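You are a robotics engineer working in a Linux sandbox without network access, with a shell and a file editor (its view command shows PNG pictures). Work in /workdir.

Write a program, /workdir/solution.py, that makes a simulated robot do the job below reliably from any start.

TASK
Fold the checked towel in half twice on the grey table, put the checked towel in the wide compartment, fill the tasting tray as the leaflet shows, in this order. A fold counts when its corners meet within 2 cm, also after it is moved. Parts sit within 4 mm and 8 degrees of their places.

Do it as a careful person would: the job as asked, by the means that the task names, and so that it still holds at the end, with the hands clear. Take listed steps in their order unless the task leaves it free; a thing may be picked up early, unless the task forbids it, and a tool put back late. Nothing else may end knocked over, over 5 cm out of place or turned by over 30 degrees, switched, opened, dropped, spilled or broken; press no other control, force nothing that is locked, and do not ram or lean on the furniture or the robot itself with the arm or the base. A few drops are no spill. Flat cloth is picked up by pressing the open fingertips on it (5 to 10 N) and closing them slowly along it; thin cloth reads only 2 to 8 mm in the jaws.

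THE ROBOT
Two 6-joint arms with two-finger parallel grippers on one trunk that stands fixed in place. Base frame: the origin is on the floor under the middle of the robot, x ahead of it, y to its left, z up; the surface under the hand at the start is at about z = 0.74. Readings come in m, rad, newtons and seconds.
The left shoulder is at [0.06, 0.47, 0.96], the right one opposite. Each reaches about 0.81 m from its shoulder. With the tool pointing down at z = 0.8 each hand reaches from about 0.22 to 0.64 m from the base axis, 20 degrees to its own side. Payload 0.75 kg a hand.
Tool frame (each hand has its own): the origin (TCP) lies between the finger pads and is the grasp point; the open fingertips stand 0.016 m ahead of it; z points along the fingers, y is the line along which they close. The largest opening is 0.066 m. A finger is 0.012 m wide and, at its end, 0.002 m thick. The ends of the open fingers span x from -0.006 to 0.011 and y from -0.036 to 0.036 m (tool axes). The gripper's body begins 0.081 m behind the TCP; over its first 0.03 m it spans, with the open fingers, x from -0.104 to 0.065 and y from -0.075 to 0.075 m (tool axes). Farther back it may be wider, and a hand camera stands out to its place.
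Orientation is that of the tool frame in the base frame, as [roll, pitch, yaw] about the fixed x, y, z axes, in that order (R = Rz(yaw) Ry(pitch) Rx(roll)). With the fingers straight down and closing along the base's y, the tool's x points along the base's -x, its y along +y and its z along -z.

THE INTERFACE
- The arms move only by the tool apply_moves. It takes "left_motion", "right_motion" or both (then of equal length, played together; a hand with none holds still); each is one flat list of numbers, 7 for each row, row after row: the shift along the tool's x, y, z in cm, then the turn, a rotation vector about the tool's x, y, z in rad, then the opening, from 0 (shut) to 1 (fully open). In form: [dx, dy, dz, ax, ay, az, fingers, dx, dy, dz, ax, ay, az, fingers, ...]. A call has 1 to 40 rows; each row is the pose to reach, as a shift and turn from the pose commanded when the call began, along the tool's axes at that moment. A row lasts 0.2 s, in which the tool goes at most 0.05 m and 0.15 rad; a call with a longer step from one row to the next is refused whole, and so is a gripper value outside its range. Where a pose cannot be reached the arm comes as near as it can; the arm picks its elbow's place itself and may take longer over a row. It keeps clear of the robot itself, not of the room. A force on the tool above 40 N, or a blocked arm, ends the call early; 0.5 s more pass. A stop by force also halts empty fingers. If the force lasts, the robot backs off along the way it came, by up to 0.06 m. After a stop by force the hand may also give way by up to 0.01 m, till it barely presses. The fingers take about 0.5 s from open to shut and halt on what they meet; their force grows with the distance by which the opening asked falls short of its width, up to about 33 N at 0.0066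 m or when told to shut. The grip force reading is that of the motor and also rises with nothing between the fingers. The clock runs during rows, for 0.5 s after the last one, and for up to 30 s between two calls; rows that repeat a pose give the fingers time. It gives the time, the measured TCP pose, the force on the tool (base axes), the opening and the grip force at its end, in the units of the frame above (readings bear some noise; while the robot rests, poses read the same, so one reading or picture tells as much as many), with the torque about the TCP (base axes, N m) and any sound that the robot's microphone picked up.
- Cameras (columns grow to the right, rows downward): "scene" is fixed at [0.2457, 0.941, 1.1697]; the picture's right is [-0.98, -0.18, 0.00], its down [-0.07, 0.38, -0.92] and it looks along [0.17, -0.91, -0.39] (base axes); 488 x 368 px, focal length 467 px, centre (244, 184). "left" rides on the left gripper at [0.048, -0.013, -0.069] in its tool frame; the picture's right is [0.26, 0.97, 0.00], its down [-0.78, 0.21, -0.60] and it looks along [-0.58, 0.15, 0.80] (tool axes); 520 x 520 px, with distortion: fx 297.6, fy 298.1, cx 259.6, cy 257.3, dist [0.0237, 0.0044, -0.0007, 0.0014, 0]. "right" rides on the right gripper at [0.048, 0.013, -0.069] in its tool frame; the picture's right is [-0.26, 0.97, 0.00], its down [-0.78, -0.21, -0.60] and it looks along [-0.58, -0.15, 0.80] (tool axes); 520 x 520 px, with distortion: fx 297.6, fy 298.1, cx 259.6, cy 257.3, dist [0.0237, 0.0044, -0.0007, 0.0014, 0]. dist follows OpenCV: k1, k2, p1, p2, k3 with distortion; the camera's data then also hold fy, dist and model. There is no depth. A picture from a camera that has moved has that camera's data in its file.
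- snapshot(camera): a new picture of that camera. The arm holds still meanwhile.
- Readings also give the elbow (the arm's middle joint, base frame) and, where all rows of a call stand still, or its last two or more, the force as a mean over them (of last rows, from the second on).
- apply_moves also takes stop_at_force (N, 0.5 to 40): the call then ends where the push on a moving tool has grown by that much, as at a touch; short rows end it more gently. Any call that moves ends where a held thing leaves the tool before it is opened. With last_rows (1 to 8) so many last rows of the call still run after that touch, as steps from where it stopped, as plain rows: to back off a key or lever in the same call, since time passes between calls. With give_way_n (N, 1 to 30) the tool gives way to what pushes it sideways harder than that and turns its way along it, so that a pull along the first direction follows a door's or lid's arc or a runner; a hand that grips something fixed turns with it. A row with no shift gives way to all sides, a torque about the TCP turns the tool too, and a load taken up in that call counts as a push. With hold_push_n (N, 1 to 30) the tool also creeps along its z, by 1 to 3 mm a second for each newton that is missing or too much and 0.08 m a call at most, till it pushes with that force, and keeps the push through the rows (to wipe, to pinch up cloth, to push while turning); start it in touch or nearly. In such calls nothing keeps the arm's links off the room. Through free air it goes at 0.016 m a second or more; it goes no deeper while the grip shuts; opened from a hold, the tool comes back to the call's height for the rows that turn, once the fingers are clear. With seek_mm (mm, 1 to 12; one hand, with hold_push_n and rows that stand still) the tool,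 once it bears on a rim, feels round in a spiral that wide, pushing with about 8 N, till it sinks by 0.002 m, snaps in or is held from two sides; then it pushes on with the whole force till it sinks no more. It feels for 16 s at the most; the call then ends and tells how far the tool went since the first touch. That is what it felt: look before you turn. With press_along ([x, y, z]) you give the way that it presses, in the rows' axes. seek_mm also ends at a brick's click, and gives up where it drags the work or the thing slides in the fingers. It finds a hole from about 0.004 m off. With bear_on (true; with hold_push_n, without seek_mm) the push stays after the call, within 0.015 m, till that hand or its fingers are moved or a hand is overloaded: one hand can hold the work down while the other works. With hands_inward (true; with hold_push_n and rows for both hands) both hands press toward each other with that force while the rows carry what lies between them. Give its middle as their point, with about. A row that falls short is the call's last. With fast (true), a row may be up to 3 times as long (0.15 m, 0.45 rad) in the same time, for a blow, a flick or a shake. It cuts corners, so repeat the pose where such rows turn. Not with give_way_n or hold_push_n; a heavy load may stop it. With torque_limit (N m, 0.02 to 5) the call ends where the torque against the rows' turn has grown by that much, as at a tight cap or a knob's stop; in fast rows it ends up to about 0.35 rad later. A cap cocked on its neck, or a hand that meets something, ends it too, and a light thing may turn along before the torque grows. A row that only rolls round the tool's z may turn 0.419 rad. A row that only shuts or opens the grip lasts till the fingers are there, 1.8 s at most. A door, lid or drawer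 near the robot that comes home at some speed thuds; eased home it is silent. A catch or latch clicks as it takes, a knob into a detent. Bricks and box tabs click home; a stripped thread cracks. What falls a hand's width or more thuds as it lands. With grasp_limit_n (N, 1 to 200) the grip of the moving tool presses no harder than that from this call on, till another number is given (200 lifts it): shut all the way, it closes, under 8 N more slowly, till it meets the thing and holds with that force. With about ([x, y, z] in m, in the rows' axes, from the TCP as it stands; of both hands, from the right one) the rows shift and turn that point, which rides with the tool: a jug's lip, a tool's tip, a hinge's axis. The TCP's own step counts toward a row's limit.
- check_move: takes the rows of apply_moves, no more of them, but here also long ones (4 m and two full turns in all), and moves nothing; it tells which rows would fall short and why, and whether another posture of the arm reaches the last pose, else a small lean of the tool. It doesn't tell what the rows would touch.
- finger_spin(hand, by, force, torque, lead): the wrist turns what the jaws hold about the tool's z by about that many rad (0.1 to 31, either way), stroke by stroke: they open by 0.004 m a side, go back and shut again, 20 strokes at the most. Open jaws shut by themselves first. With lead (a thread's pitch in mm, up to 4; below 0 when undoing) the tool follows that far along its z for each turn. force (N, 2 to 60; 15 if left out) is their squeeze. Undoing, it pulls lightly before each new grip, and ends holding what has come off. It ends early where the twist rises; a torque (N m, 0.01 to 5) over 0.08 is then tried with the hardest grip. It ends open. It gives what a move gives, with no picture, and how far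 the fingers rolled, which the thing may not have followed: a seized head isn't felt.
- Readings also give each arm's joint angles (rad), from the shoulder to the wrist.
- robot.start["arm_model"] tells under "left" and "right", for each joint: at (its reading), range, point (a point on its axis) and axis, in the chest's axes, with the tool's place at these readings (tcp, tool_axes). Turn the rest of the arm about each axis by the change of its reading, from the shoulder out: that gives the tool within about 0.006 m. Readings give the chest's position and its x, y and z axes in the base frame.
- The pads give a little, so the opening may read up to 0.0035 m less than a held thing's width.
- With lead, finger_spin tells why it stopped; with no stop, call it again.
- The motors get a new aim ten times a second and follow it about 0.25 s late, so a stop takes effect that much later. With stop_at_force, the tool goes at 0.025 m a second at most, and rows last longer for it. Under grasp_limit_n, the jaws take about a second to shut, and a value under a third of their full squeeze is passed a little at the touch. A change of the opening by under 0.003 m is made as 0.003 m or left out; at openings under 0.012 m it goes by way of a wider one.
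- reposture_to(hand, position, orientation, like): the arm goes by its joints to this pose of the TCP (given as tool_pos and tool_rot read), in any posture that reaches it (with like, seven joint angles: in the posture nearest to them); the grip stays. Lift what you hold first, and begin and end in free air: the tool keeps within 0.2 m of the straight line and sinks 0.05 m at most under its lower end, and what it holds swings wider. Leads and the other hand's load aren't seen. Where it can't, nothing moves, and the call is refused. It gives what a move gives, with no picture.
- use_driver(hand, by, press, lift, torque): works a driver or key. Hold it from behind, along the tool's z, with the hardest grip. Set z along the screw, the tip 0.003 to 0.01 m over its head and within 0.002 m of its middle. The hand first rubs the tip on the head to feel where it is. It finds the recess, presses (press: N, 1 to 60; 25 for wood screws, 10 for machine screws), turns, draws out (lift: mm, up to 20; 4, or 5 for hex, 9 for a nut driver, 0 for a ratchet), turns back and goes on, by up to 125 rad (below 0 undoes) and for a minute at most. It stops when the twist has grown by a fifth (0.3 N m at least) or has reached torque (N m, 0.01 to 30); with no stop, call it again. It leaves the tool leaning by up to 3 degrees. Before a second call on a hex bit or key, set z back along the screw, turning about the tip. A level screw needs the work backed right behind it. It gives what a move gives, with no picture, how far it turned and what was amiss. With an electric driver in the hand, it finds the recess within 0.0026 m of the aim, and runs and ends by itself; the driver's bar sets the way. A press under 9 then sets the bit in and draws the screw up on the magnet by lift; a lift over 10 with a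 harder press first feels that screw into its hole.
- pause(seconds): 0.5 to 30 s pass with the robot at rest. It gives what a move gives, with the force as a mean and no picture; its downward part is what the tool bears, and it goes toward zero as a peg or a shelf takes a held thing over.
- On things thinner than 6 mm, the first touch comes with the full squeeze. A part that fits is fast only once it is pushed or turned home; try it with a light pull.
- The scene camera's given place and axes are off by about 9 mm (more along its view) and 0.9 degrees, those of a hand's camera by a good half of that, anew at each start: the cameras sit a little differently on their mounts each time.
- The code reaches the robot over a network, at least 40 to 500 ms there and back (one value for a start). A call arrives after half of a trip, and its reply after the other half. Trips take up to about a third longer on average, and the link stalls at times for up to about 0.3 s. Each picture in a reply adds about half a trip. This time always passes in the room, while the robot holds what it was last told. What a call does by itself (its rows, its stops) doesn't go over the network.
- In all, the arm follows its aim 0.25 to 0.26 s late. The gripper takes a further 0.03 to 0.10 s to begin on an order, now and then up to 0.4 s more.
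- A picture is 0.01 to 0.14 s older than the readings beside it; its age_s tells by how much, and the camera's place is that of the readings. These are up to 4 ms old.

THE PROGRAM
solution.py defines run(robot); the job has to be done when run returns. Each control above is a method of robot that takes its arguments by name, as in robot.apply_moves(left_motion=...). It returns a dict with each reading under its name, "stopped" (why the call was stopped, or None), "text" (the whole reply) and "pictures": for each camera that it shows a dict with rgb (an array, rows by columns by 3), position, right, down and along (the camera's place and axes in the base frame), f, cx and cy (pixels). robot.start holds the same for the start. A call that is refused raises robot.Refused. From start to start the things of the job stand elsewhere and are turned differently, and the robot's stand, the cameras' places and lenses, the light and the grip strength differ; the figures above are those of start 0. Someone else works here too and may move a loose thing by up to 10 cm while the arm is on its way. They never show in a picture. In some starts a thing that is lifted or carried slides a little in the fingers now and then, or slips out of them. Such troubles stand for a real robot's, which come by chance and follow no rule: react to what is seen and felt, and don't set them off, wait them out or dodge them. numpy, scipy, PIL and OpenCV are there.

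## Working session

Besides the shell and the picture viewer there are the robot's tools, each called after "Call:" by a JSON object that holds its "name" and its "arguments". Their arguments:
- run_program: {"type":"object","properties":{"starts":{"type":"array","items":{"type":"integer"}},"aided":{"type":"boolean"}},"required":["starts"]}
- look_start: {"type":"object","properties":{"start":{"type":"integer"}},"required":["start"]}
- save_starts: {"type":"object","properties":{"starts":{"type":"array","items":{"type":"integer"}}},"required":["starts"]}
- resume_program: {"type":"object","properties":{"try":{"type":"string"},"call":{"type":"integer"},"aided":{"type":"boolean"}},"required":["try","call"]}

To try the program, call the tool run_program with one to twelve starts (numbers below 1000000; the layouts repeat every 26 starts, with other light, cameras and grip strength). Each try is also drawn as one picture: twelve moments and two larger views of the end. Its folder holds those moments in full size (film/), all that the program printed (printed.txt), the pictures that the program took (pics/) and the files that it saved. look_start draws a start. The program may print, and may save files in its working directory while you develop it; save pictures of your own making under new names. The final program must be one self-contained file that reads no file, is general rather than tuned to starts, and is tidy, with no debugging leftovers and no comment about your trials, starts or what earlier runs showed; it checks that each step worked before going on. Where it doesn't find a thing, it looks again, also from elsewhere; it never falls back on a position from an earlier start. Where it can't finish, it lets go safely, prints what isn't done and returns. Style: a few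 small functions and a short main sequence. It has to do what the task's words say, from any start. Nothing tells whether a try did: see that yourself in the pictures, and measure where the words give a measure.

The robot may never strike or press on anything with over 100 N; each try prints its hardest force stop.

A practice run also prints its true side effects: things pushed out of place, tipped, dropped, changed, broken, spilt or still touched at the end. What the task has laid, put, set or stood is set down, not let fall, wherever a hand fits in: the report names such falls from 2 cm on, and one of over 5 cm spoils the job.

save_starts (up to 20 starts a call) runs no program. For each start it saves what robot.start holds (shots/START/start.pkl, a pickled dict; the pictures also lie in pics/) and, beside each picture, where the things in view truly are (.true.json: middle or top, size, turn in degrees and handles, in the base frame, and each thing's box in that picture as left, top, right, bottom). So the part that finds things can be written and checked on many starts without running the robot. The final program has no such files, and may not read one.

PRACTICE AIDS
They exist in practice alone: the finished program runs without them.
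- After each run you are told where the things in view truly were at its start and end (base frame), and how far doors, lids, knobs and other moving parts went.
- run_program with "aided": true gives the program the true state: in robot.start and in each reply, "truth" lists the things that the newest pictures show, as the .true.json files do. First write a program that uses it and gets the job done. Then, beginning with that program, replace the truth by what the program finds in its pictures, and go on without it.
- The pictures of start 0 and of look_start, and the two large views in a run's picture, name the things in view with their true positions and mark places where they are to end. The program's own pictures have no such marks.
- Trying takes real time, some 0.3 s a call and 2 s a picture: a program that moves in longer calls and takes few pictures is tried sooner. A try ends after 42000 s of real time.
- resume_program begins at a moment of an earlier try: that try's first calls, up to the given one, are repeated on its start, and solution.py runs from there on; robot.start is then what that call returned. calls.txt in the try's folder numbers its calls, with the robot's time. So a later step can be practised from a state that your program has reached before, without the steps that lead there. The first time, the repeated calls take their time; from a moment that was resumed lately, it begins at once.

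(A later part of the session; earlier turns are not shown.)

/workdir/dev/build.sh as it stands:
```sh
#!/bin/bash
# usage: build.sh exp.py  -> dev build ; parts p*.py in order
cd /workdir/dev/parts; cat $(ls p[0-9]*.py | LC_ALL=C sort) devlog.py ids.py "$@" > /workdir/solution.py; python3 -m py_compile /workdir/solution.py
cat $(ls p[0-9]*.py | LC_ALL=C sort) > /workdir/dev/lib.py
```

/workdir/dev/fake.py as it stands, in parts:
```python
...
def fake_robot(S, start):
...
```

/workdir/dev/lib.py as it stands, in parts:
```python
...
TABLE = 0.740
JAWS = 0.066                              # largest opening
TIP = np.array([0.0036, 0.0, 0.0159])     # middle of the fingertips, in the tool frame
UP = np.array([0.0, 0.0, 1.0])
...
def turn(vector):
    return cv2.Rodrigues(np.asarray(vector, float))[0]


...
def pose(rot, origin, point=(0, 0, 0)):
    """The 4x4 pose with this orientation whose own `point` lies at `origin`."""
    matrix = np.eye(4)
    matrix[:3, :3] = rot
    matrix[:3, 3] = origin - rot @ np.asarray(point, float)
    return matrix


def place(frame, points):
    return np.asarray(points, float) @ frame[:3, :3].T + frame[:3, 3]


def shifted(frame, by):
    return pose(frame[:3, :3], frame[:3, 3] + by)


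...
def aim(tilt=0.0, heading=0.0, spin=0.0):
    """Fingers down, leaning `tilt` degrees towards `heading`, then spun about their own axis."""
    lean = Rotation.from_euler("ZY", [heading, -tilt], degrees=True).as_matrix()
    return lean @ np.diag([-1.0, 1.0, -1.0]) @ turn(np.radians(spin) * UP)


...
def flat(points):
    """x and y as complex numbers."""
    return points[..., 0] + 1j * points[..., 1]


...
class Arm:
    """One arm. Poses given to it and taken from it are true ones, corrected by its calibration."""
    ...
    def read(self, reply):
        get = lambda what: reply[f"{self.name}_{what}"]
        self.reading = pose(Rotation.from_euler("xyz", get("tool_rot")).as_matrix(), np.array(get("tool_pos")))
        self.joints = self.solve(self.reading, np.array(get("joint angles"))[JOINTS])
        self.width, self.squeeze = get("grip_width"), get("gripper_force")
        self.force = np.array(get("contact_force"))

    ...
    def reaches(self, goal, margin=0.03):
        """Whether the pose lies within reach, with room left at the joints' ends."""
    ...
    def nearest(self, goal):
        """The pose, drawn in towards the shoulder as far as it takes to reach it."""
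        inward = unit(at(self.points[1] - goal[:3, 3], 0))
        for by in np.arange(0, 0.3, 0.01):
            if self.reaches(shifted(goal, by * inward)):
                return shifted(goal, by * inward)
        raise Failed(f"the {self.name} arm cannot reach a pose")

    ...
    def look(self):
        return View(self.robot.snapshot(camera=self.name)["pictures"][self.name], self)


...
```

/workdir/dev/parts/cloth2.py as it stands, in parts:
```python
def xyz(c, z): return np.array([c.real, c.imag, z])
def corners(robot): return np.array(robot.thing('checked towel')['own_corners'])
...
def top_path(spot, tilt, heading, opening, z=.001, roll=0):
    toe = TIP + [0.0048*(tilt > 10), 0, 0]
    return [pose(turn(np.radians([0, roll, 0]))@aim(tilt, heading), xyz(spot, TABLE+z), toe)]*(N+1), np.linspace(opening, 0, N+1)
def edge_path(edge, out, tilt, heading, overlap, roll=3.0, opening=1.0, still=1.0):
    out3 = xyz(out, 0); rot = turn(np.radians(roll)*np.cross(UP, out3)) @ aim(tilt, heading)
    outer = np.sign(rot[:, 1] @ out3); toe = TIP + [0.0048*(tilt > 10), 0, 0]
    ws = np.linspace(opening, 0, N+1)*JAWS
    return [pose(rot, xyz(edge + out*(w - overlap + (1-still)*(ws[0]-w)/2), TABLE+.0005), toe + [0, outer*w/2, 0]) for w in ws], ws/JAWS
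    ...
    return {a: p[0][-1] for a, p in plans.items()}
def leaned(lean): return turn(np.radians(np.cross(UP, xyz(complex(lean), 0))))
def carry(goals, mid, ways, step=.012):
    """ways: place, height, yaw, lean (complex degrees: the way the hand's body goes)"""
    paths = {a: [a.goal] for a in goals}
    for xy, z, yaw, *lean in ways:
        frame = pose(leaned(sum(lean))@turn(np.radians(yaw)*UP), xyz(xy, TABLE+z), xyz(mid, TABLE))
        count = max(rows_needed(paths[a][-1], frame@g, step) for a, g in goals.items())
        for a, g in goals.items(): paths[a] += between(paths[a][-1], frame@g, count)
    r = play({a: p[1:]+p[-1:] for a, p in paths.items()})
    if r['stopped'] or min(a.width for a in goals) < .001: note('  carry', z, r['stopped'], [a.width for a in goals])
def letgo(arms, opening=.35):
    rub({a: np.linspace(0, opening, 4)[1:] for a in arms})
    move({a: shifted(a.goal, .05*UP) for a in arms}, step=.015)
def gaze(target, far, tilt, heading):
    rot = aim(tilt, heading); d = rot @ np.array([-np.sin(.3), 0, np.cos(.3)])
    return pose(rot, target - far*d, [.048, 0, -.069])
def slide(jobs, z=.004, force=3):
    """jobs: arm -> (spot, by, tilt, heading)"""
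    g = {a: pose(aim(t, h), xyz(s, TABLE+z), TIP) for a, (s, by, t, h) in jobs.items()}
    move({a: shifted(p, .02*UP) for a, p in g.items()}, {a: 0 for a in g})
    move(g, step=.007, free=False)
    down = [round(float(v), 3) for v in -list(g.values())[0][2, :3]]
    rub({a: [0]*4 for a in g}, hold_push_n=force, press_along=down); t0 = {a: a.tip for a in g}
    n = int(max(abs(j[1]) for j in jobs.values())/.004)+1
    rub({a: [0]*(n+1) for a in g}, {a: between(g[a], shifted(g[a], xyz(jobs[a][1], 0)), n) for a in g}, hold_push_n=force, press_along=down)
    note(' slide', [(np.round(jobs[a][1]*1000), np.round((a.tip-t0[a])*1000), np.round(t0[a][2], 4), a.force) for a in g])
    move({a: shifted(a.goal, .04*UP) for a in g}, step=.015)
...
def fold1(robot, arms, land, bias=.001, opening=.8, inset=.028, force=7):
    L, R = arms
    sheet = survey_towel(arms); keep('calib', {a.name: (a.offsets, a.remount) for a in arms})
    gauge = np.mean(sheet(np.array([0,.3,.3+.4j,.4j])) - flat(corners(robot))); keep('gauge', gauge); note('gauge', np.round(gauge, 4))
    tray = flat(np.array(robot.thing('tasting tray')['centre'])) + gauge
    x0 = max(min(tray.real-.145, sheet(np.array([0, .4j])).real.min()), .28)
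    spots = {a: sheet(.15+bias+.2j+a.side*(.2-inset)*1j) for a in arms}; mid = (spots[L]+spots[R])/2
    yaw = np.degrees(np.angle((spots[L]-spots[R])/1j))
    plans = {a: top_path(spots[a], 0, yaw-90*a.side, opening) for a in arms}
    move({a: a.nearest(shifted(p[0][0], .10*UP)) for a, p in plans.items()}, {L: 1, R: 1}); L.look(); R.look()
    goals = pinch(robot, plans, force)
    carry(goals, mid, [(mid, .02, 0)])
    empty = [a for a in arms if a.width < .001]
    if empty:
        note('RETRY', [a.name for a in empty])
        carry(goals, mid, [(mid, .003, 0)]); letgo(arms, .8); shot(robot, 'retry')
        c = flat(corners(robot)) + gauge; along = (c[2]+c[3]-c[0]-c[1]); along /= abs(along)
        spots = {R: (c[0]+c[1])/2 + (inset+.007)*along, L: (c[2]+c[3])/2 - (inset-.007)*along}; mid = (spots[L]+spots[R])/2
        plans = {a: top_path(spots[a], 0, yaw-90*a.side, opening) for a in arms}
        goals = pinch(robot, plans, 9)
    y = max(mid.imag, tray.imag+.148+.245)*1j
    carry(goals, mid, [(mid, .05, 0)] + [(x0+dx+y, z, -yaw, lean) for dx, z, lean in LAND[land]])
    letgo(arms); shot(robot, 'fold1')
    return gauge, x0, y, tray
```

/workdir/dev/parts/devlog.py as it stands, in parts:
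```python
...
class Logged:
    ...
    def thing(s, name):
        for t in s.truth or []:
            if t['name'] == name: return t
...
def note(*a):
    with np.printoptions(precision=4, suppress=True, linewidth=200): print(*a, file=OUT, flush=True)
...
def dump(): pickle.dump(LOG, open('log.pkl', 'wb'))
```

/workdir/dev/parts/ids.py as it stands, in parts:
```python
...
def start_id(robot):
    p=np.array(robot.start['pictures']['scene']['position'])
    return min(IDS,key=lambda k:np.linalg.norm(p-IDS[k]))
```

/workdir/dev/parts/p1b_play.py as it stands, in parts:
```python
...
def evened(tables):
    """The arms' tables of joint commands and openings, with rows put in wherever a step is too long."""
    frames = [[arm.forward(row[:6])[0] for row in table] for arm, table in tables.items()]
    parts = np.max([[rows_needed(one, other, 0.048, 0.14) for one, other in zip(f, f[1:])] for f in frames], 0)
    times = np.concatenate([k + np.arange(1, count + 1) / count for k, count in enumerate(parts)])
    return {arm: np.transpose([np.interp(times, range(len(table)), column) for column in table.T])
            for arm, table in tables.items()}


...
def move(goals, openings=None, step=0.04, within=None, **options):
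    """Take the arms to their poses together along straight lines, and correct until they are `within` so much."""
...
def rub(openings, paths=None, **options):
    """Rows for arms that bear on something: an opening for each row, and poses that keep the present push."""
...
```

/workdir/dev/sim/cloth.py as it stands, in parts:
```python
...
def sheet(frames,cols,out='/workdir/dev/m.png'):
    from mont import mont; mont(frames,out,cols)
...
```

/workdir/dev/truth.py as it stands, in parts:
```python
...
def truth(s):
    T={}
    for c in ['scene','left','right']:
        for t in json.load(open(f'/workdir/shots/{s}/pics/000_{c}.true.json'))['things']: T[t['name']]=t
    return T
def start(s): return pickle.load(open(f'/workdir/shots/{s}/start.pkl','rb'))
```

View /workdir/dev/m.png

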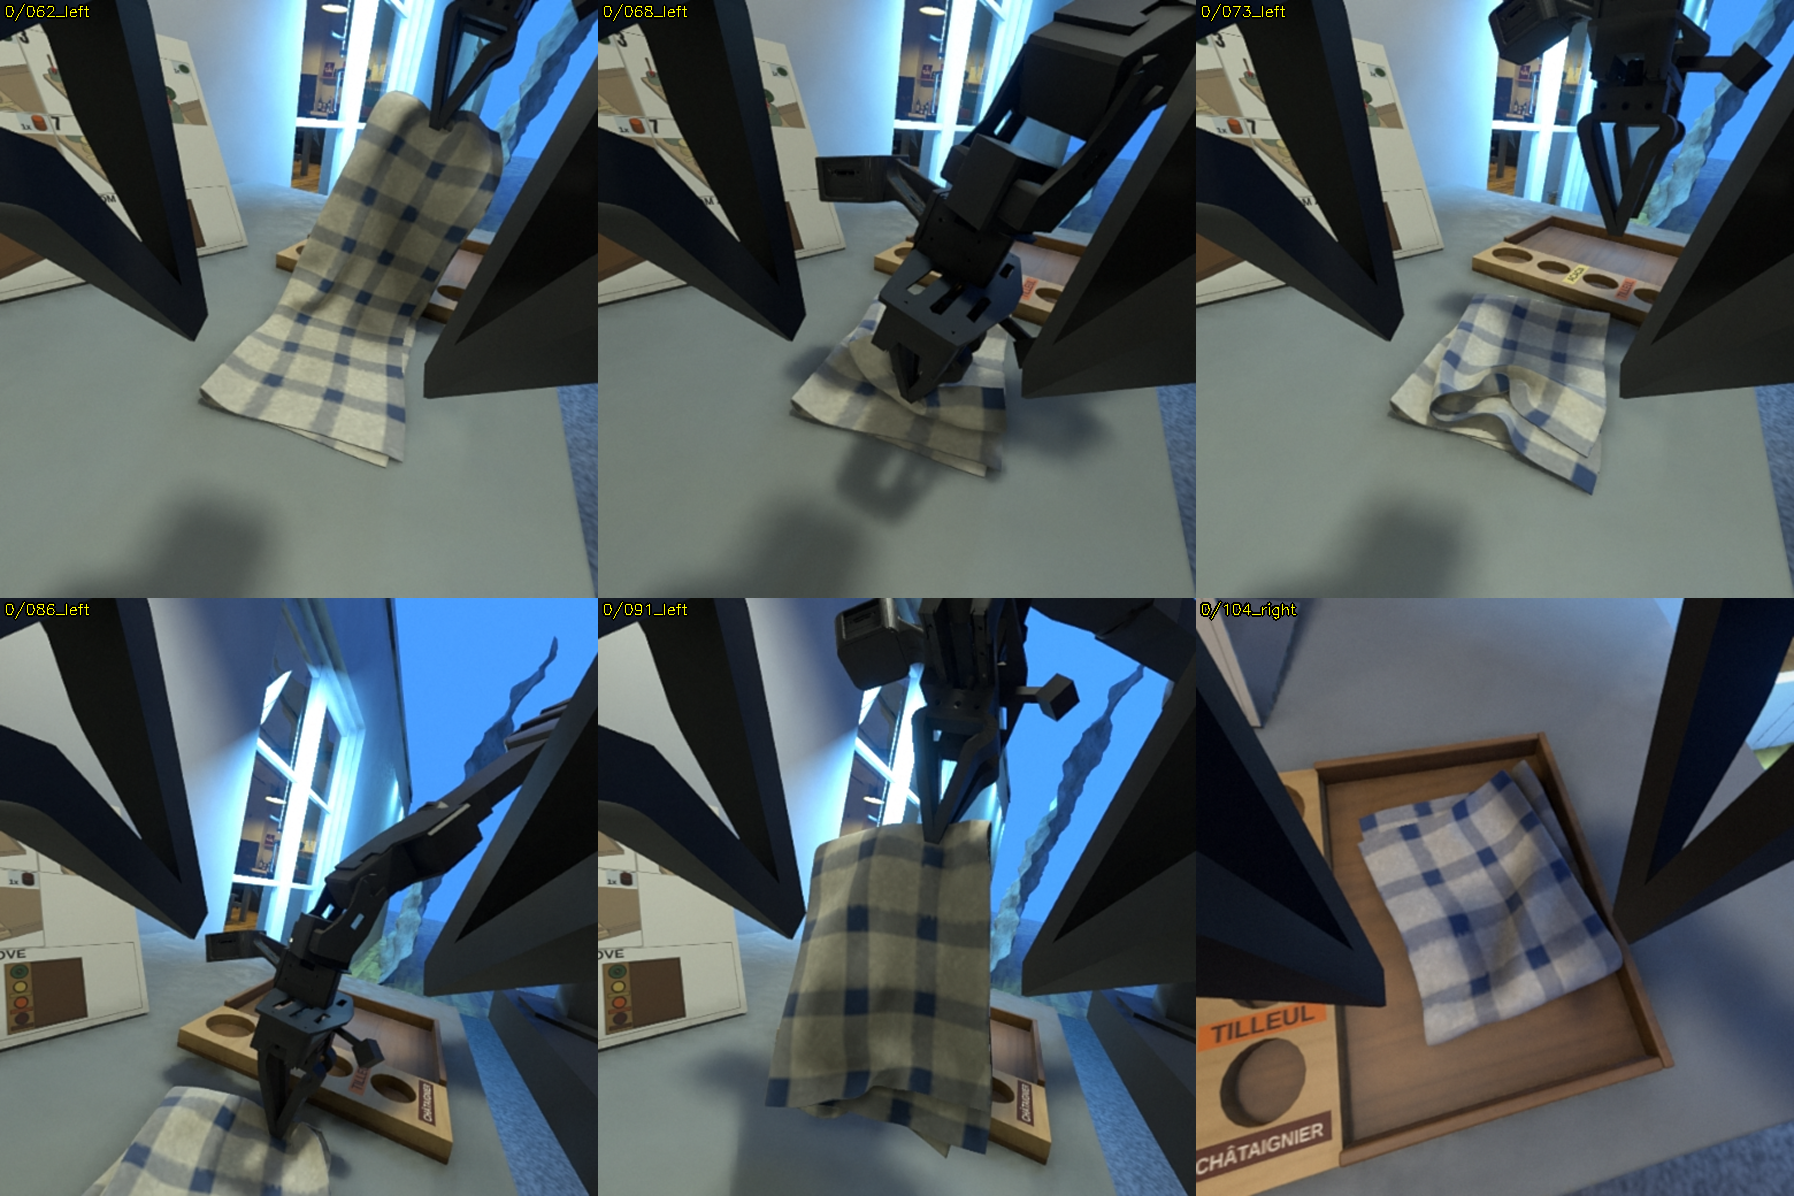

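```bash
cd /workdir/runs; cat ../dev/parts/exp6.py | cut -c1-220; for d in 009_start*; do echo $d; grep -v -e '^ press' -e '^gauge' $d/out.txt | sed 's/array//g' | cut -c1-110; done | head -120; for d in 010_start*; do head -1 $d/out.txt; grep closed $d/out.txt | cut -c1-28 | tr '\n' ' '; echo; done
```

```text
VARS = [(.075,0,0,10),(.075,0,0,16),(.075,0,0,25),(.055,0,0,7),(.055,2.5,0,7),(.055,2.5,1,7),(.04,2.5,1,7),(.04,2.5,0,7),(.045,15,1,5),(.04,35,1,5),(.055,0,1,7),(.045,6,1,7)]
def run(robot):
    sid = start_id(robot); robot = Logged(robot)
    arms = L, R = Arm(robot, 'left'), Arm(robot, 'right')
    try:
        gauge, x0, y = fold1(robot, arms)
        for k in range(5):
            vi = ([0,1,2,3,4,7,8,10].index(sid)*3//2 + 5*k) % 12
            overlap, roll, still, force = VARS[vi]
            c = flat(corners(robot)) + gauge; paths = {}; n = 16
            for a, (b, t) in ((R, c[[0,1]]), (L, c[[3,2]])):
                rot = turn(np.radians(roll)*np.array([0,1.,0])) @ aim(0, -90*a.side)   # far finger lower
                outer = np.sign(rot[0,1]); cr = np.cos(np.radians(roll))
                yy = (b.imag+t.imag)/2 - a.side*.022; inner = min(b.real, t.real) - overlap
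                paths[a] = [pose(rot, np.array([inner + w*cr + (1-still)*(JAWS-w)/2*cr, yy, TABLE + (.003 if overlap > .07 else .0005)]), TIP + [0, outer*w/2, 0]) for w in np.linspace(JAWS, 0, n+1)]
            move({a: shifted(p[0], .04*UP) for a, p in paths.items()}, {L: 1, R: 1})
            move({a: shifted(p[0], .012*UP) for a, p in paths.items()}, within=.002)
            move({a: p[0] for a, p in paths.items()}, step=.004, free=False)
            rub({a: [1]*6 for a in arms}, hold_push_n=force)
            grips = np.r_[np.linspace(1, 0, n+1)[1:], 0, 0, 0]
            r = rub({a: grips for a in arms}, {a: p[1:] for a, p in paths.items()}, hold_push_n=force); stop = (r['stopped'] or '')[:18]
            if stop: rub({a: [0]*5 for a in arms})
            w0 = [a.width for a in arms]
            if k == 0: L.look(); R.look()
            move({a: shifted(p[-1], np.array([-.015,0,.07])) for a, p in paths.items()}, step=.012); robot.snapshot(camera='scene')
            z = ((corners(robot)[:,2]-TABLE)*1000).astype(int)
            note('T', vi, 'k', k, 's', sid, 'L bot/top', z[3], z[2], 'R', z[0], z[1], 'w', w0, [a.width for a in arms], 'gap0', int(abs(c[2]-c[3])*1000), int(abs(c[0]-c[1])*1000), stop)
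            if k == 0: L.look(); R.look()
            move({a: shifted(p[-1], np.array([.03,0,.008])) for a, p in paths.items()}, step=.012)
            letgo(arms, .6); shot(robot, ' back')
    except Failed as e:
        import traceback; note(traceback.format_exc()[-700:])
    finally:
        dump()
009_start0
 close stopped in row 13 (left hand): [0.0039, 0.0097]
 close  [0.0025, 0.0092]
fold1 57.8 top 0.767 open 0.53 gaps [8, 19, 400, 401, 402, 399] | [[451, -179, 741], [443, -178, 743], [428, 2
T 0 k 0 s 0 L bot/top 27 68 R 1 55 w [0.0037, 0.008] [0.0037, 0.0078] gap0 19 8 stopped in row 11 
 back 85.5 top 0.776 open 0.38 gaps [39, 67, 374, 386, 383, 384] | [[407, -167, 741], [446, -171, 746], [440, 
T 5 k 1 s 0 L bot/top 1 4 R 1 7 w [0.003, 0.0007] [0.0028, 0.0002] gap0 67 39 
 back 114.5 top 0.776 open 0.41 gaps [58, 79, 356, 376, 385, 359] | [[348, -158, 741], [406, -158, 743], [432,
T 10 k 2 s 0 L bot/top 1 1 R 1 5 w [0.0035, 0.003] [0.0035, 0.0028] gap0 79 58 
 back 138.7 top 0.777 open 0.27 gaps [37, 61, 349, 371, 366, 360] | [[324, -146, 741], [361, -151, 745], [341,
T 3 k 3 s 0 L bot/top 1 1 R 2 19 w [0.0, 0.0138] [0.0, 0.0069] gap0 61 37 
 back 162.6 top 0.796 open 0.27 gaps [40, 72, 334, 364, 364, 341] | [[302, -148, 741], [342, -153, 745], [371,
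T 8 k 4 s 0 L bot/top 1 1 R 3 20 w [0.0025, 0.0039] [0.0018, 0.0032] gap0 72 40 
 back 191.3 top 0.788 open 0.32 gaps [12, 96, 335, 353, 354, 337] | [[275, -151, 741], [287, -153, 743], [367,
009_start1
 close stopped in row 13 (left hand): [0.0045, 0.0103]
 close  [0.002, 0.0068]
fold1 61.6 top 0.756 open 0.51 gaps [13, 7, 401, 399, 401, 399] | [[454, -186, 741], [441, -184, 743], [451, 2
T 1 k 0 s 1 L bot/top 25 27 R 27 47 w [0.0104, 0.004] [0.0101, 0.004] gap0 7 13 
 back 90.8 top 0.771 open 0.41 gaps [30, 6, 394, 388, 392, 391] | [[416, -186, 741], [446, -182, 741], [422, 2
T 6 k 1 s 1 L bot/top 2 1 R 64 50 w [0.0, 0.011] [0.0, 0.0074] gap0 6 30 
 back 110.7 top 0.778 open 0.39 gaps [22, 5, 385, 379, 383, 382] | [[411, -190, 741], [432, -183, 741], [363, 
T 11 k 2 s 1 L bot/top 3 1 R 69 64 w [0.0, 0.0085] [0.0, 0.004] gap0 5 22 
 back 139.8 top 0.778 open 0.4 gaps [36, 6, 390, 386, 387, 389] | [[413, -192, 741], [447, -178, 742], [300, 1
T 4 k 3 s 1 L bot/top 3 1 R 57 26 w [0.0, 0.0086] [0.0, 0.0056] gap0 6 36 
 back 177.4 top 0.773 open 0.38 gaps [34, 6, 386, 385, 385, 387] | [[426, -191, 741], [457, -175, 741], [265, 
T 9 k 4 s 1 L bot/top 3 1 R 1 19 w [0.0, 0.0022] [0.0, 0.002] gap0 6 34 
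 back 197.6 top 0.771 open 0.39 gaps [36, 7, 380, 348, 378, 350] | [[392, -192, 741], [388, -160, 759], [229, 
009_start10
 close stopped in row 12 (left hand): [0.0076, 0.0109]
 close  [0.0022, 0.0085]
fold1 59.7 top 0.77 open 0.52 gaps [23, 6, 403, 401, 397, 407] | [[450, -178, 741], [427, -182, 743], [441, 21
T 10 k 0 s 10 L bot/top 62 75 R 37 73 w [0.0045, 0.0032] [0.0042, 0.0032] gap0 6 23 
 back 81.0 top 0.764 open 0.47 gaps [27, 11, 392, 388, 384, 396] | [[399, -174, 741], [424, -179, 751], [436, 
T 3 k 1 s 10 L bot/top 67 68 R 1 40 w [0.0076, 0.0095] [0.0075, 0.0093] gap0 10 25 stopped in row 13 
 back 108.6 top 0.772 open 0.41 gaps [19, 5, 383, 389, 379, 393] | [[387, -163, 741], [402, -176, 741], [466, 
T 8 k 2 s 10 L bot/top 64 64 R 1 1 w [0.007, 0.0013] [0.0069, 0.0] gap0 5 19 
 back 127.4 top 0.767 open 0.43 gaps [17, 13, 383, 381, 372, 392] | [[326, -156, 741], [336, -170, 741], [481,
T 1 k 3 s 10 L bot/top 31 19 R 1 30 w [0.0037, 0.0043] [0.0034, 0.0037] gap0 13 17 
 back 160.2 top 0.773 open 0.38 gaps [12, 5, 367, 374, 364, 377] | [[338, -161, 741], [327, -167, 741], [460, 
T 6 k 4 s 10 L bot/top 68 69 R 1 41 w [0.0112, 0.0037] [0.0046, 0.0037] gap0 5 12 
 back 191.3 top 0.776 open 0.33 gaps [16, 7, 362, 367, 357, 372] | [[328, -159, 741], [312, -163, 741], [453, 
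009_start2
 close  [0.0019, 0.0021]
fold1 52.4 top 0.759 open 0.53 gaps [22, 47, 399, 399, 381, 416] | [[448, -165, 741], [435, -182, 748], [467, 
T 3 k 0 s 2 L bot/top 1 34 R 58 103 w [0.0083, 0.0035] [0.008, 0.0034] gap0 47 21 
 back 79.8 top 0.771 open 0.44 gaps [29, 9, 373, 382, 369, 386] | [[465, -156, 741], [485, -168, 759], [452, 2
T 8 k 1 s 2 L bot/top 72 77 R 2 95 w [0.0066, 0.0083] [0.0043, 0.0082] gap0 8 23 
 back 98.5 top 0.769 open 0.49 gaps [25, 7, 375, 386, 370, 391] | [[458, -158, 741], [478, -173, 744], [449, 2
T 1 k 2 s 2 L bot/top 56 61 R 1 23 w [0.0064, 0.0098] [0.0062, 0.0094] gap0 5 24 stopped in row 12 
 back 124.0 top 0.783 open 0.37 gaps [33, 8, 341, 367, 338, 369] | [[489, -119, 741], [475, -149, 741], [445, 
T 6 k 3 s 2 L bot/top 62 62 R 56 61 w [0.0061, 0.0043] [0.0046, 0.0042] gap0 8 33 
 back 143.8 top 0.78 open 0.35 gaps [31, 3, 338, 365, 334, 368] | [[479, -117, 741], [490, -146, 741], [423, 2
T 11 k 4 s 2 L bot/top 62 1 R 59 67 w [0.0046, 0.0038] [0.0046, 0.0038] gap0 3 31 
 back 162.3 top 0.78 open 0.33 gaps [33, 54, 352, 360, 340, 375] | [[513, -117, 741], [497, -147, 741], [352, 
009_start3
 close  [0.0022, 0.0088]
fold1 66.3 top 0.766 open 0.52 gaps [8, 3, 403, 402, 402, 403] | [[448, -187, 741], [440, -187, 743], [435, 21
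T 4 k 0 s 3 L bot/top 65 70 R 74 79 w [0.0076, 0.0036] [0.0041, 0.0034] gap0 3 8 
 back 97.5 top 0.767 open 0.5 gaps [14, 14, 378, 386, 375, 388] | [[474, -168, 757], [484, -178, 758], [457, 2
Traceback (most recent call last):
  File "solution.py", line 703, in run
    move({a: shifted(p[0], .04*UP) for a, p in paths.items()}, {L: 1, R: 1})
    ~~~~^^^^^^^^^^^^^^^^^^^^^^^^^^^^^^^^^^^^^^^^^^^^^^^^^^^^^^^^^^^^^^^^^^^^
  File "solution.py", line 250, in move
    reply = play({arm: between(arm.goal, goal, count) + [goal] for arm, goal in goals.items()}, openings, **op
  File "solution.py", line 229, in play
    plans[arm] = path, arm.commands(path), np.clip(grips, 0, 1)
                       ~~~~~~~~~~~~^^^^^^
  File "solution.py", line 198, in commands
    raise Failed(f"the {self.name} arm cannot reach a pose")
<run_path>.Failed: the right arm cannot reach a pose

009_start4
 close  [0.0022, 0.0094]
fold1 62.7 top 0.766 open 0.51 gaps [6, 4, 403, 401, 401, 403] | [[450, -182, 741], [444, -182, 743], [435, 21
T 6 k 0 s 4 L bot/top 72 74 R 61 91 w [0.0036, 0.0043] [0.0036, 0.0029] gap0 3 6 
 back 84.0 top 0.762 open 0.5 gaps [16, 2, 388, 386, 388, 386] | [[462, -174, 741], [461, -172, 757], [453, 21
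T 11 k 1 s 4 L bot/top 73 72 R 62 90 w [0.0041, 0.0031] [0.0041, 0.0031] gap0 2 2 
 back 102.7 top 0.765 open 0.5 gaps [24, 3, 383, 388, 385, 386] | [[462, -169, 741], [468, -172, 765], [460, 2
T 4 k 2 s 4 L bot/top 60 70 R 64 94 w [0.0067, 0.0045] [0.0055, 0.0045] gap0 2 6 
 back 136.9 top 0.771 open 0.48 gaps [18, 18, 380, 383, 387, 377] | [[513, -172, 744], [514, -168, 762], [486,
Traceback (most recent call last):
  File "solution.py", line 703, in run
    move({a: shifted(p[0], .04*UP) for a, p in paths.items()}, {L: 1, R: 1})
    ~~~~^^^^^^^^^^^^^^^^^^^^^^^^^^^^^^^^^^^^^^^^^^^^^^^^^^^^^^^^^^^^^^^^^^^^
  File "solution.py", line 250, in move
    reply = play({arm: between(arm.goal, goal, count) + [goal] for arm, goal in goals.items()}, openings, **op
  File "solution.py", line 229, in play
    plans[arm] = path, arm.commands(path), np.clip(grips, 0, 1)
                       ~~~~~~~~~~~~^^^^^^
  File "solution.py", line 198, in commands
    raise Failed(f"the {self.name} arm cannot reach a pose")
<run_path>.Failed: the right arm cannot reach a pose

009_start7
 close stopped in row 13 (left hand): [0.0048, 0.0048]
 close  [0.0033, 0.0021]
fold1 62.2 top 0.763 open 0.51 gaps [22, 20, 399, 398, 415, 382] | [[440, -192, 741], [454, -175, 743], [438, 
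T 7 k 0 s 7 L bot/top 60 60 R 62 64 w [0.0084, 0.0075] [0.0051, 0.0063] gap0 20 22 
 back 95.7 top 0.77 open 0.5 gaps [23, 15, 394, 387, 406, 375] | [[484, -189, 744], [497, -170, 741], [495, 21
T 0 k 1 s 7 L bot/top 45 68 R 2 24 w [0.0039, 0.0108] [0.0039, 0.0105] gap0 12 23 stopped in row 14 
 back 120.2 top 0.78 open 0.39 gaps [80, 47, 362, 384, 374, 363] | [[532, -158, 742], [452, -165, 742], [506, 
T 5 k 2 s 7 L bot/top 62 34 R 2 3 w [0.0048, 0.0015] [0.0048, 0.0] gap0 46 80 stopped in row 13 
 back 146.2 top 0.777 open 0.41 gaps [80, 65, 344, 367, 355, 342] | [[493, -147, 742], [413, -147, 742], [509,
T 10 k 3 s 7 L bot/top 70 19 R 2 2 w [0.0084, 0.0105] [0.0081, 0.0102] gap0 64 80 
 back 167.0 top 0.782 open 0.31 gaps [81, 52, 334, 379, 379, 333] | [[442, -148, 742], [361, -143, 746], [426,
T 3 k 4 s 7 L bot/top 69 21 R 2 64 w [0.0084, 0.0048] [0.0081, 0.0048] gap0 46 81 stopped in row 14 
 back 200.6 top 0.782 open 0.24 gaps [27, 71, 334, 376, 390, 323] | [[369, -149, 741], [350, -133, 752], [409,
009_start8
 close  [0.0024, 0.0089]
fold1 58.6 top 0.774 open 0.52 gaps [14, 7, 392, 403, 392, 403] | [[446, -168, 741], [437, -179, 744], [441, 2
T 9 k 0 s 8 L bot/top 1 62 R 59 87 w [0.0024, 0.0043] [0.0024, 0.003] gap0 7 14 
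 back 78.9 top 0.767 open 0.5 gaps [8, 12, 376, 375, 369, 381] | [[464, -150, 741], [461, -156, 746], [426, 21
T 2 k 1 s 8 L bot/top 30 17 R 16 33 w [0.0127, 0.0035] [0.0122, 0.0032] gap0 12 6 
 back 103.7 top 0.776 open 0.38 gaps [33, 20, 358, 371, 371, 360] | [[448, -151, 741], [481, -148, 741], [427,
T 7 k 2 s 8 L bot/top 58 72 R 67 54 w [0.0095, 0.0038] [0.0086, 0.0035] gap0 19 33 
 back 127.5 top 0.769 open 0.35 gaps [31, 27, 367, 381, 375, 375] | [[492, -155, 745], [523, -156, 741], [447,
T 0 k 3 s 8 L bot/top 1 1 R 1 1 w [0.0086, 0.0049] [0.0084, 0.0049] gap0 26 31 stopped in row 13 
 back 148.9 top 0.77 open 0.37 gaps [19, 33, 369, 386, 385, 371] | [[499, -158, 748], [517, -155, 741], [422, 
0 ('top', 0.7, 0.04, 0.04, 1)
 closed [0.0023, 0.0023] [ar  closed [0.0028, 0.0046] [ar  closed [0.0037] [array([ 0. 
1 ('top', 0.5, 0.035, 0.035, 1)
 closed [0.0049, 0.0022] [ar  closed [0.0023, 0.0016] [ar  closed [0.0] [array([ 0.001 
10 ('top', 0.8, 0.045, 0.05, 0)
 closed [0.0021, 0.0021] [ar  closed [0.0032, 0.0032] [ar  closed [0.0034] [array([0.0 
2 ('edge', 1, 0.04, 0.045, 0)
 closed [0.0, 0.0019] [array 
3 ('top', 0.7, 0.03, 0.03, 1)
 closed [0.0043, 0.0] [array  closed [0.0016, 0.0] [array 
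4 ('edge', 1, 0.03, 0.04, 1)
 closed [0.008, 0.002] [arra  closed [0.0027, 0.0022] [ar  closed [0.0] [array([ 0.001 
7 ('top', 0.6, 0.035, 0.04, 1)
 closed [0.0021, 0.0021] [ar  closed [0.0072, 0.0009] [ar  closed [0.0] [array([ 0.001 
8 ('edge', 1, 0.035, 0.035, 1)
 closed [0.0024, 0.0022] [ar  closed [0.0073, 0.0] [array  closed [0.0] [array([ 0.000 
```

```bash
cd /workdir/dev; sed -i 's/rows_needed(one, other, 0.048, 0.14)/rows_needed(one, other, 0.043, 0.13)/' parts/p1b_play.py; python3 - <<'E'
s=open('parts/cloth2.py').read()
a=s.index('def edge_path'); b=s.index('def leaned')
s=s[:a]+'''def edge_path(edge, out, tilt, heading, overlap, roll=8.0, opening=1.0, last=15.0):
    out3 = xyz(out, 0); toe = TIP + [0.0048*(tilt > 10), 0, 0]
    ws = np.linspace(opening, 0, N+1)*JAWS; path = []
    for w in ws:
        rot = turn(np.radians(np.interp(w, [.015, .04], [last, roll]))*np.cross(UP, out3)) @ aim(tilt, heading)
        path.append(pose(rot, xyz(edge + out*(w - overlap), TABLE+.0005), toe + [0, np.sign(rot[:, 1] @ out3)*w/2, 0]))
    return path, ws/JAWS
def pinch(robot, plans, force=7, shut=0):
    first = {a: p[0][0] for a, p in plans.items()}
    down = [round(float(v), 3) for v in -list(first.values())[0][2, :3]]
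    move({a: shifted(g, .022*UP) for a, g in first.items()}, {a: p[1][0] for a, p in plans.items()}, within=.002)
    move(first, step=.005, free=False)
    rub({a: [p[1][0]]*6 for a, p in plans.items()}, hold_push_n=force, press_along=down)
    mm = lambda v: np.round(v*1000).astype(int).tolist()
    txt = [(mm(a.tip - place(first[a], TIP)), round(a.force[2])) for a in plans]
    r = rub({a: np.maximum(np.r_[p[1][1:], 0, 0], shut) for a, p in plans.items()}, {a: p[0][1:] for a, p in plans.items()})
    if r['stopped']:
        note(' stop', r['stopped'][:50], [a.width for a in plans])
        rub({a: np.r_[np.linspace(a.width/JAWS, 0, 4)[1:], 0, 0, 0] for a in plans})
    note(' pinch', txt, '->', [(a.width, mm(a.tip - place(p[0][-1], TIP)), round(a.force[2])) for a, p in plans.items()])
    return {a: p[0][-1] for a, p in plans.items()}
'''+s[b:]
s=s.replace('''        frame = pose(leaned(sum(lean))@turn(np.radians(yaw)*UP), xyz(xy, TABLE+z), xyz(mid, TABLE))
''','''        for more in range(0, 45, 4):
            frame = pose(leaned(sum(lean)+more*give)@turn(np.radians(yaw)*UP), xyz(xy, TABLE+z), xyz(mid, TABLE))
            if all(a.reaches(frame@g) for a, g in goals.items()): break
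''').replace("def carry(goals, mid, ways, step=.012):","def carry(goals, mid, ways, step=.012, give=-1):")
s=s.replace("x0 = max(min(tray.real-.145, sheet(np.array([0, .4j])).real.min()), .28)","x0 = max(min(tray.real-.17, sheet(np.array([0, .4j])).real.min()), .27)")
s=s.replace("y = max(mid.imag, tray.imag+.148+.245)*1j","y = max(0, tray.imag+.148+.222)*1j")
a=s.index('def slide'); b=s.index('LAND =')
s=s[:a]+s[b:]
open('parts/cloth3.py','w').write(s)
E
cat > parts/exp11.py <<'E'
#      pre (inset, shut, lift), main (inset, opening, force), regrasp (overlap, roll, opening)
G1, G2, G3 = (.04,8,.9), (.05,8,1), (.032,12,.8)
VARS = {0:(None,(.075,.8,20),G1), 1:(None,(.075,1,20),G2), 2:(None,(.06,.8,14),G3),
        4:(None,(.045,.8,12),G1), 7:(None,(.045,.9,18),G2), 3:(None,(.03,.8,10),G3),
        8:((.02,0,.05),(.072,.85,8),G1), 10:((.02,0,.08),(.072,1,8),G2), 9:((.03,0,.05),(.072,.85,12),G3),
        11:((.02,.3,0),(.072,.85,8),G1), 12:((.02,0,0),(.072,.85,12),G2), 16:((.02,.15,0),(.065,.85,8),G3)}
def upright(R, spot, heading):
    return next(t for t in range(0, 40, 3) if R.reaches(pose(aim(t, heading), xyz(spot+.005, TABLE+.06), TIP)))
def lay(R, goals, mid, end, yaw, floor, touch, lean=0):
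    carry(goals, mid, [(end+touch+.025, .225, yaw, lean)], step=.02)
    carry(goals, mid, [(end+touch-.003, floor+.168, yaw, lean), (end+touch*.53, floor+.07, yaw, lean), (end, floor+.013, yaw, lean)])
def fold2(robot, arms, gauge, tray, pre, main):
    L, R = arms
    c = flat(corners(robot)) + gauge
    out = (c[2]+c[3]-c[0]-c[1])/1j; out /= abs(out); yaw = np.degrees(np.angle(out))
    at_ = lambda inset: c.mean() + (inset-.147)*out + .003j
    watch = L.nearest(gaze(xyz(at_(.08), .80), .33, 30, -60)); watch = shifted(watch, np.array([0, .05, 0]))
    if pre:
        spot = at_(pre[0]); plans = {R: top_path(spot, upright(R, spot, yaw), yaw, .85, .003)}
        move({R: shifted(plans[R][0][0], .06*UP), L: watch}, {L: 1, R: 1})
        goals = pinch(robot, plans, 9, pre[1])
        if pre[2]: carry(goals, spot, [(spot, pre[2], 0)]); L.look(); carry(goals, spot, [(spot, .012, 0)])
        rub({R: np.linspace(R.opening, .5, 4)[1:]}) if pre[2] else None
        move({R: shifted(R.goal, .045*UP)}, step=.015); L.look(); shot(robot, 'ruck')
    mid = at_(main[0]); plans = {R: top_path(mid, upright(R, mid, yaw), yaw, main[1], .003)}
    move({R: shifted(plans[R][0][0], .055*UP), L: watch}, {L: 1, R: main[1]})
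    goals = pinch(robot, plans, main[2])
    carry(goals, mid, [(mid, .06, 0)], give=-1j); L.look()
    carry(goals, mid, [(mid-.05j, .225, 0)], give=-1j, step=.016); L.look(); shot(robot, 'hang')
    end = max(tray.real-.14, .29) + (tray.imag+.148+.10+(main[0]-.075))*1j
    lay(R, goals, mid, end, 90-yaw, 0, .235); shot(robot, 'laid')
    letgo([R], .5); move({R: pose(aim(-10, 90), xyz(end+.08-.08j, .90))}, {R: 1}); R.look(); L.look(); shot(robot, 'fold2')
    return end
def transfer(robot, arms, gauge, tray, end, overlap, roll, opening):
    L, R = arms
    home = tray-.041j; y = (np.array(robot.thing('checked towel')['centre'])[1]+gauge.imag)
    plans = {R: edge_path(flat(corners(robot)).mean().real+gauge.real-.193+1j*y, -1, 0, 90, overlap, roll, opening)}
    move({R: shifted(plans[R][0][0], .05*UP)}); R.look()
    goals = pinch(robot, plans, 6); mid = flat(place(goals[R], TIP))
    carry(goals, mid, [(mid+.02, .05, 0), (mid+.05, .15, 0, 12), (mid+.06, .245, 0, 12)], step=.015); L.look(); shot(robot, 'hang')
    carry(goals, mid, [(home+.10, .245, 0, 12)], step=.02)
    lay(R, goals, mid, home-.09, 0, .008, .205, 12); shot(robot, 'laid')
    letgo([R], .5); move({R: pose(aim(-10, 90), xyz(home-.08j, .92))}, {R: 1}); R.look(); shot(robot, 'end')
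def run(robot):
    sid = start_id(robot); robot = Logged(robot)
    arms = L, R = Arm(robot, 'left'), Arm(robot, 'right')
    v = VARS[sid]; note(sid, v)
    try:
        gauge, x0, y, tray = fold1(robot, arms, 'B')
        move({a: a.nearest(pose(aim(-10, -45*a.side), xyz(x0+.03+y+a.side*.17j, .90))) for a in arms}, {L: 1, R: 1}); L.look(); R.look()
        if max(abs(np.diff(flat(corners(robot))))[[0, 2]]) > .04: return
        end = fold2(robot, arms, gauge, tray, *v[:2])
        c = flat(corners(robot))
        if abs(c-c.mean()).max() < .04: transfer(robot, arms, gauge, tray, end, *v[2])
    except Failed as e:
        import traceback; note(traceback.format_exc()[-700:])
    finally:
        dump()
E
./build.sh cloth3.py exp11.py
cat > dry11.py <<'E'
import os,sys; sys.path.insert(0,'/workdir'); os.makedirs('/tmp/dry',exist_ok=True)
from fake import *; from truth import *
os.chdir('/tmp/dry'); import solution as S
S.SAG=S.SAG*0; S.SLACK=S.SLACK*0
for s in (map(int,sys.argv[1:]) if sys.argv[1:] else S.VARS):
    st=start(s); T=truth(s); T.setdefault('tasting tray',dict(name='tasting tray',centre=[.41,-.355,.755])); st['truth']=list(T.values()); c=S.flat(np.array(T['checked towel']['own_corners']))
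    S.survey_towel=lambda arms: (lambda p: c[0]+p*(c[1]-c[0])/abs(c[1]-c[0]))
    tr=T['tasting tray']['centre']; x0=max(min(tr[0]-.17,c.real.min()),.27); y=max(0,tr[1]+.37)
    def shot(robot,tag):
        t=robot.thing('checked towel')
        if tag=='fold1': t['own_corners']=[[x0+.15,y-.2,.74]]*2+[[x0+.15,y+.2,.74]]*2
        if tag=='fold2': t['own_corners']=[[max(tr[0]-.14,.29)+.19,tr[1]+.32,.74]]*4; t['centre']=[0,tr[1]+.25,0]
    S.shot=shot; S.note=lambda *a: print(*a) if 'Trace' in str(a) or 'Failed' in str(a) else None
    r=fake_robot(S,st); S.run(r); print(s,round(r.t),round(x0,3),round(y,3))
E
python3 dry11.py
```

```text
0 93 0.27 0.015
1 92 0.27 0.015
2 92 0.27 0.015
4 92 0.27 0.015
7 94 0.27 0.015
3 92 0.29 0.015
8 110 0.27 0.015
10 109 0.27 0.015
9 108 0.29 0.015
11 104 0.27 0.015
12 104 0.27 0.015
16 104 0.27 0.015
```

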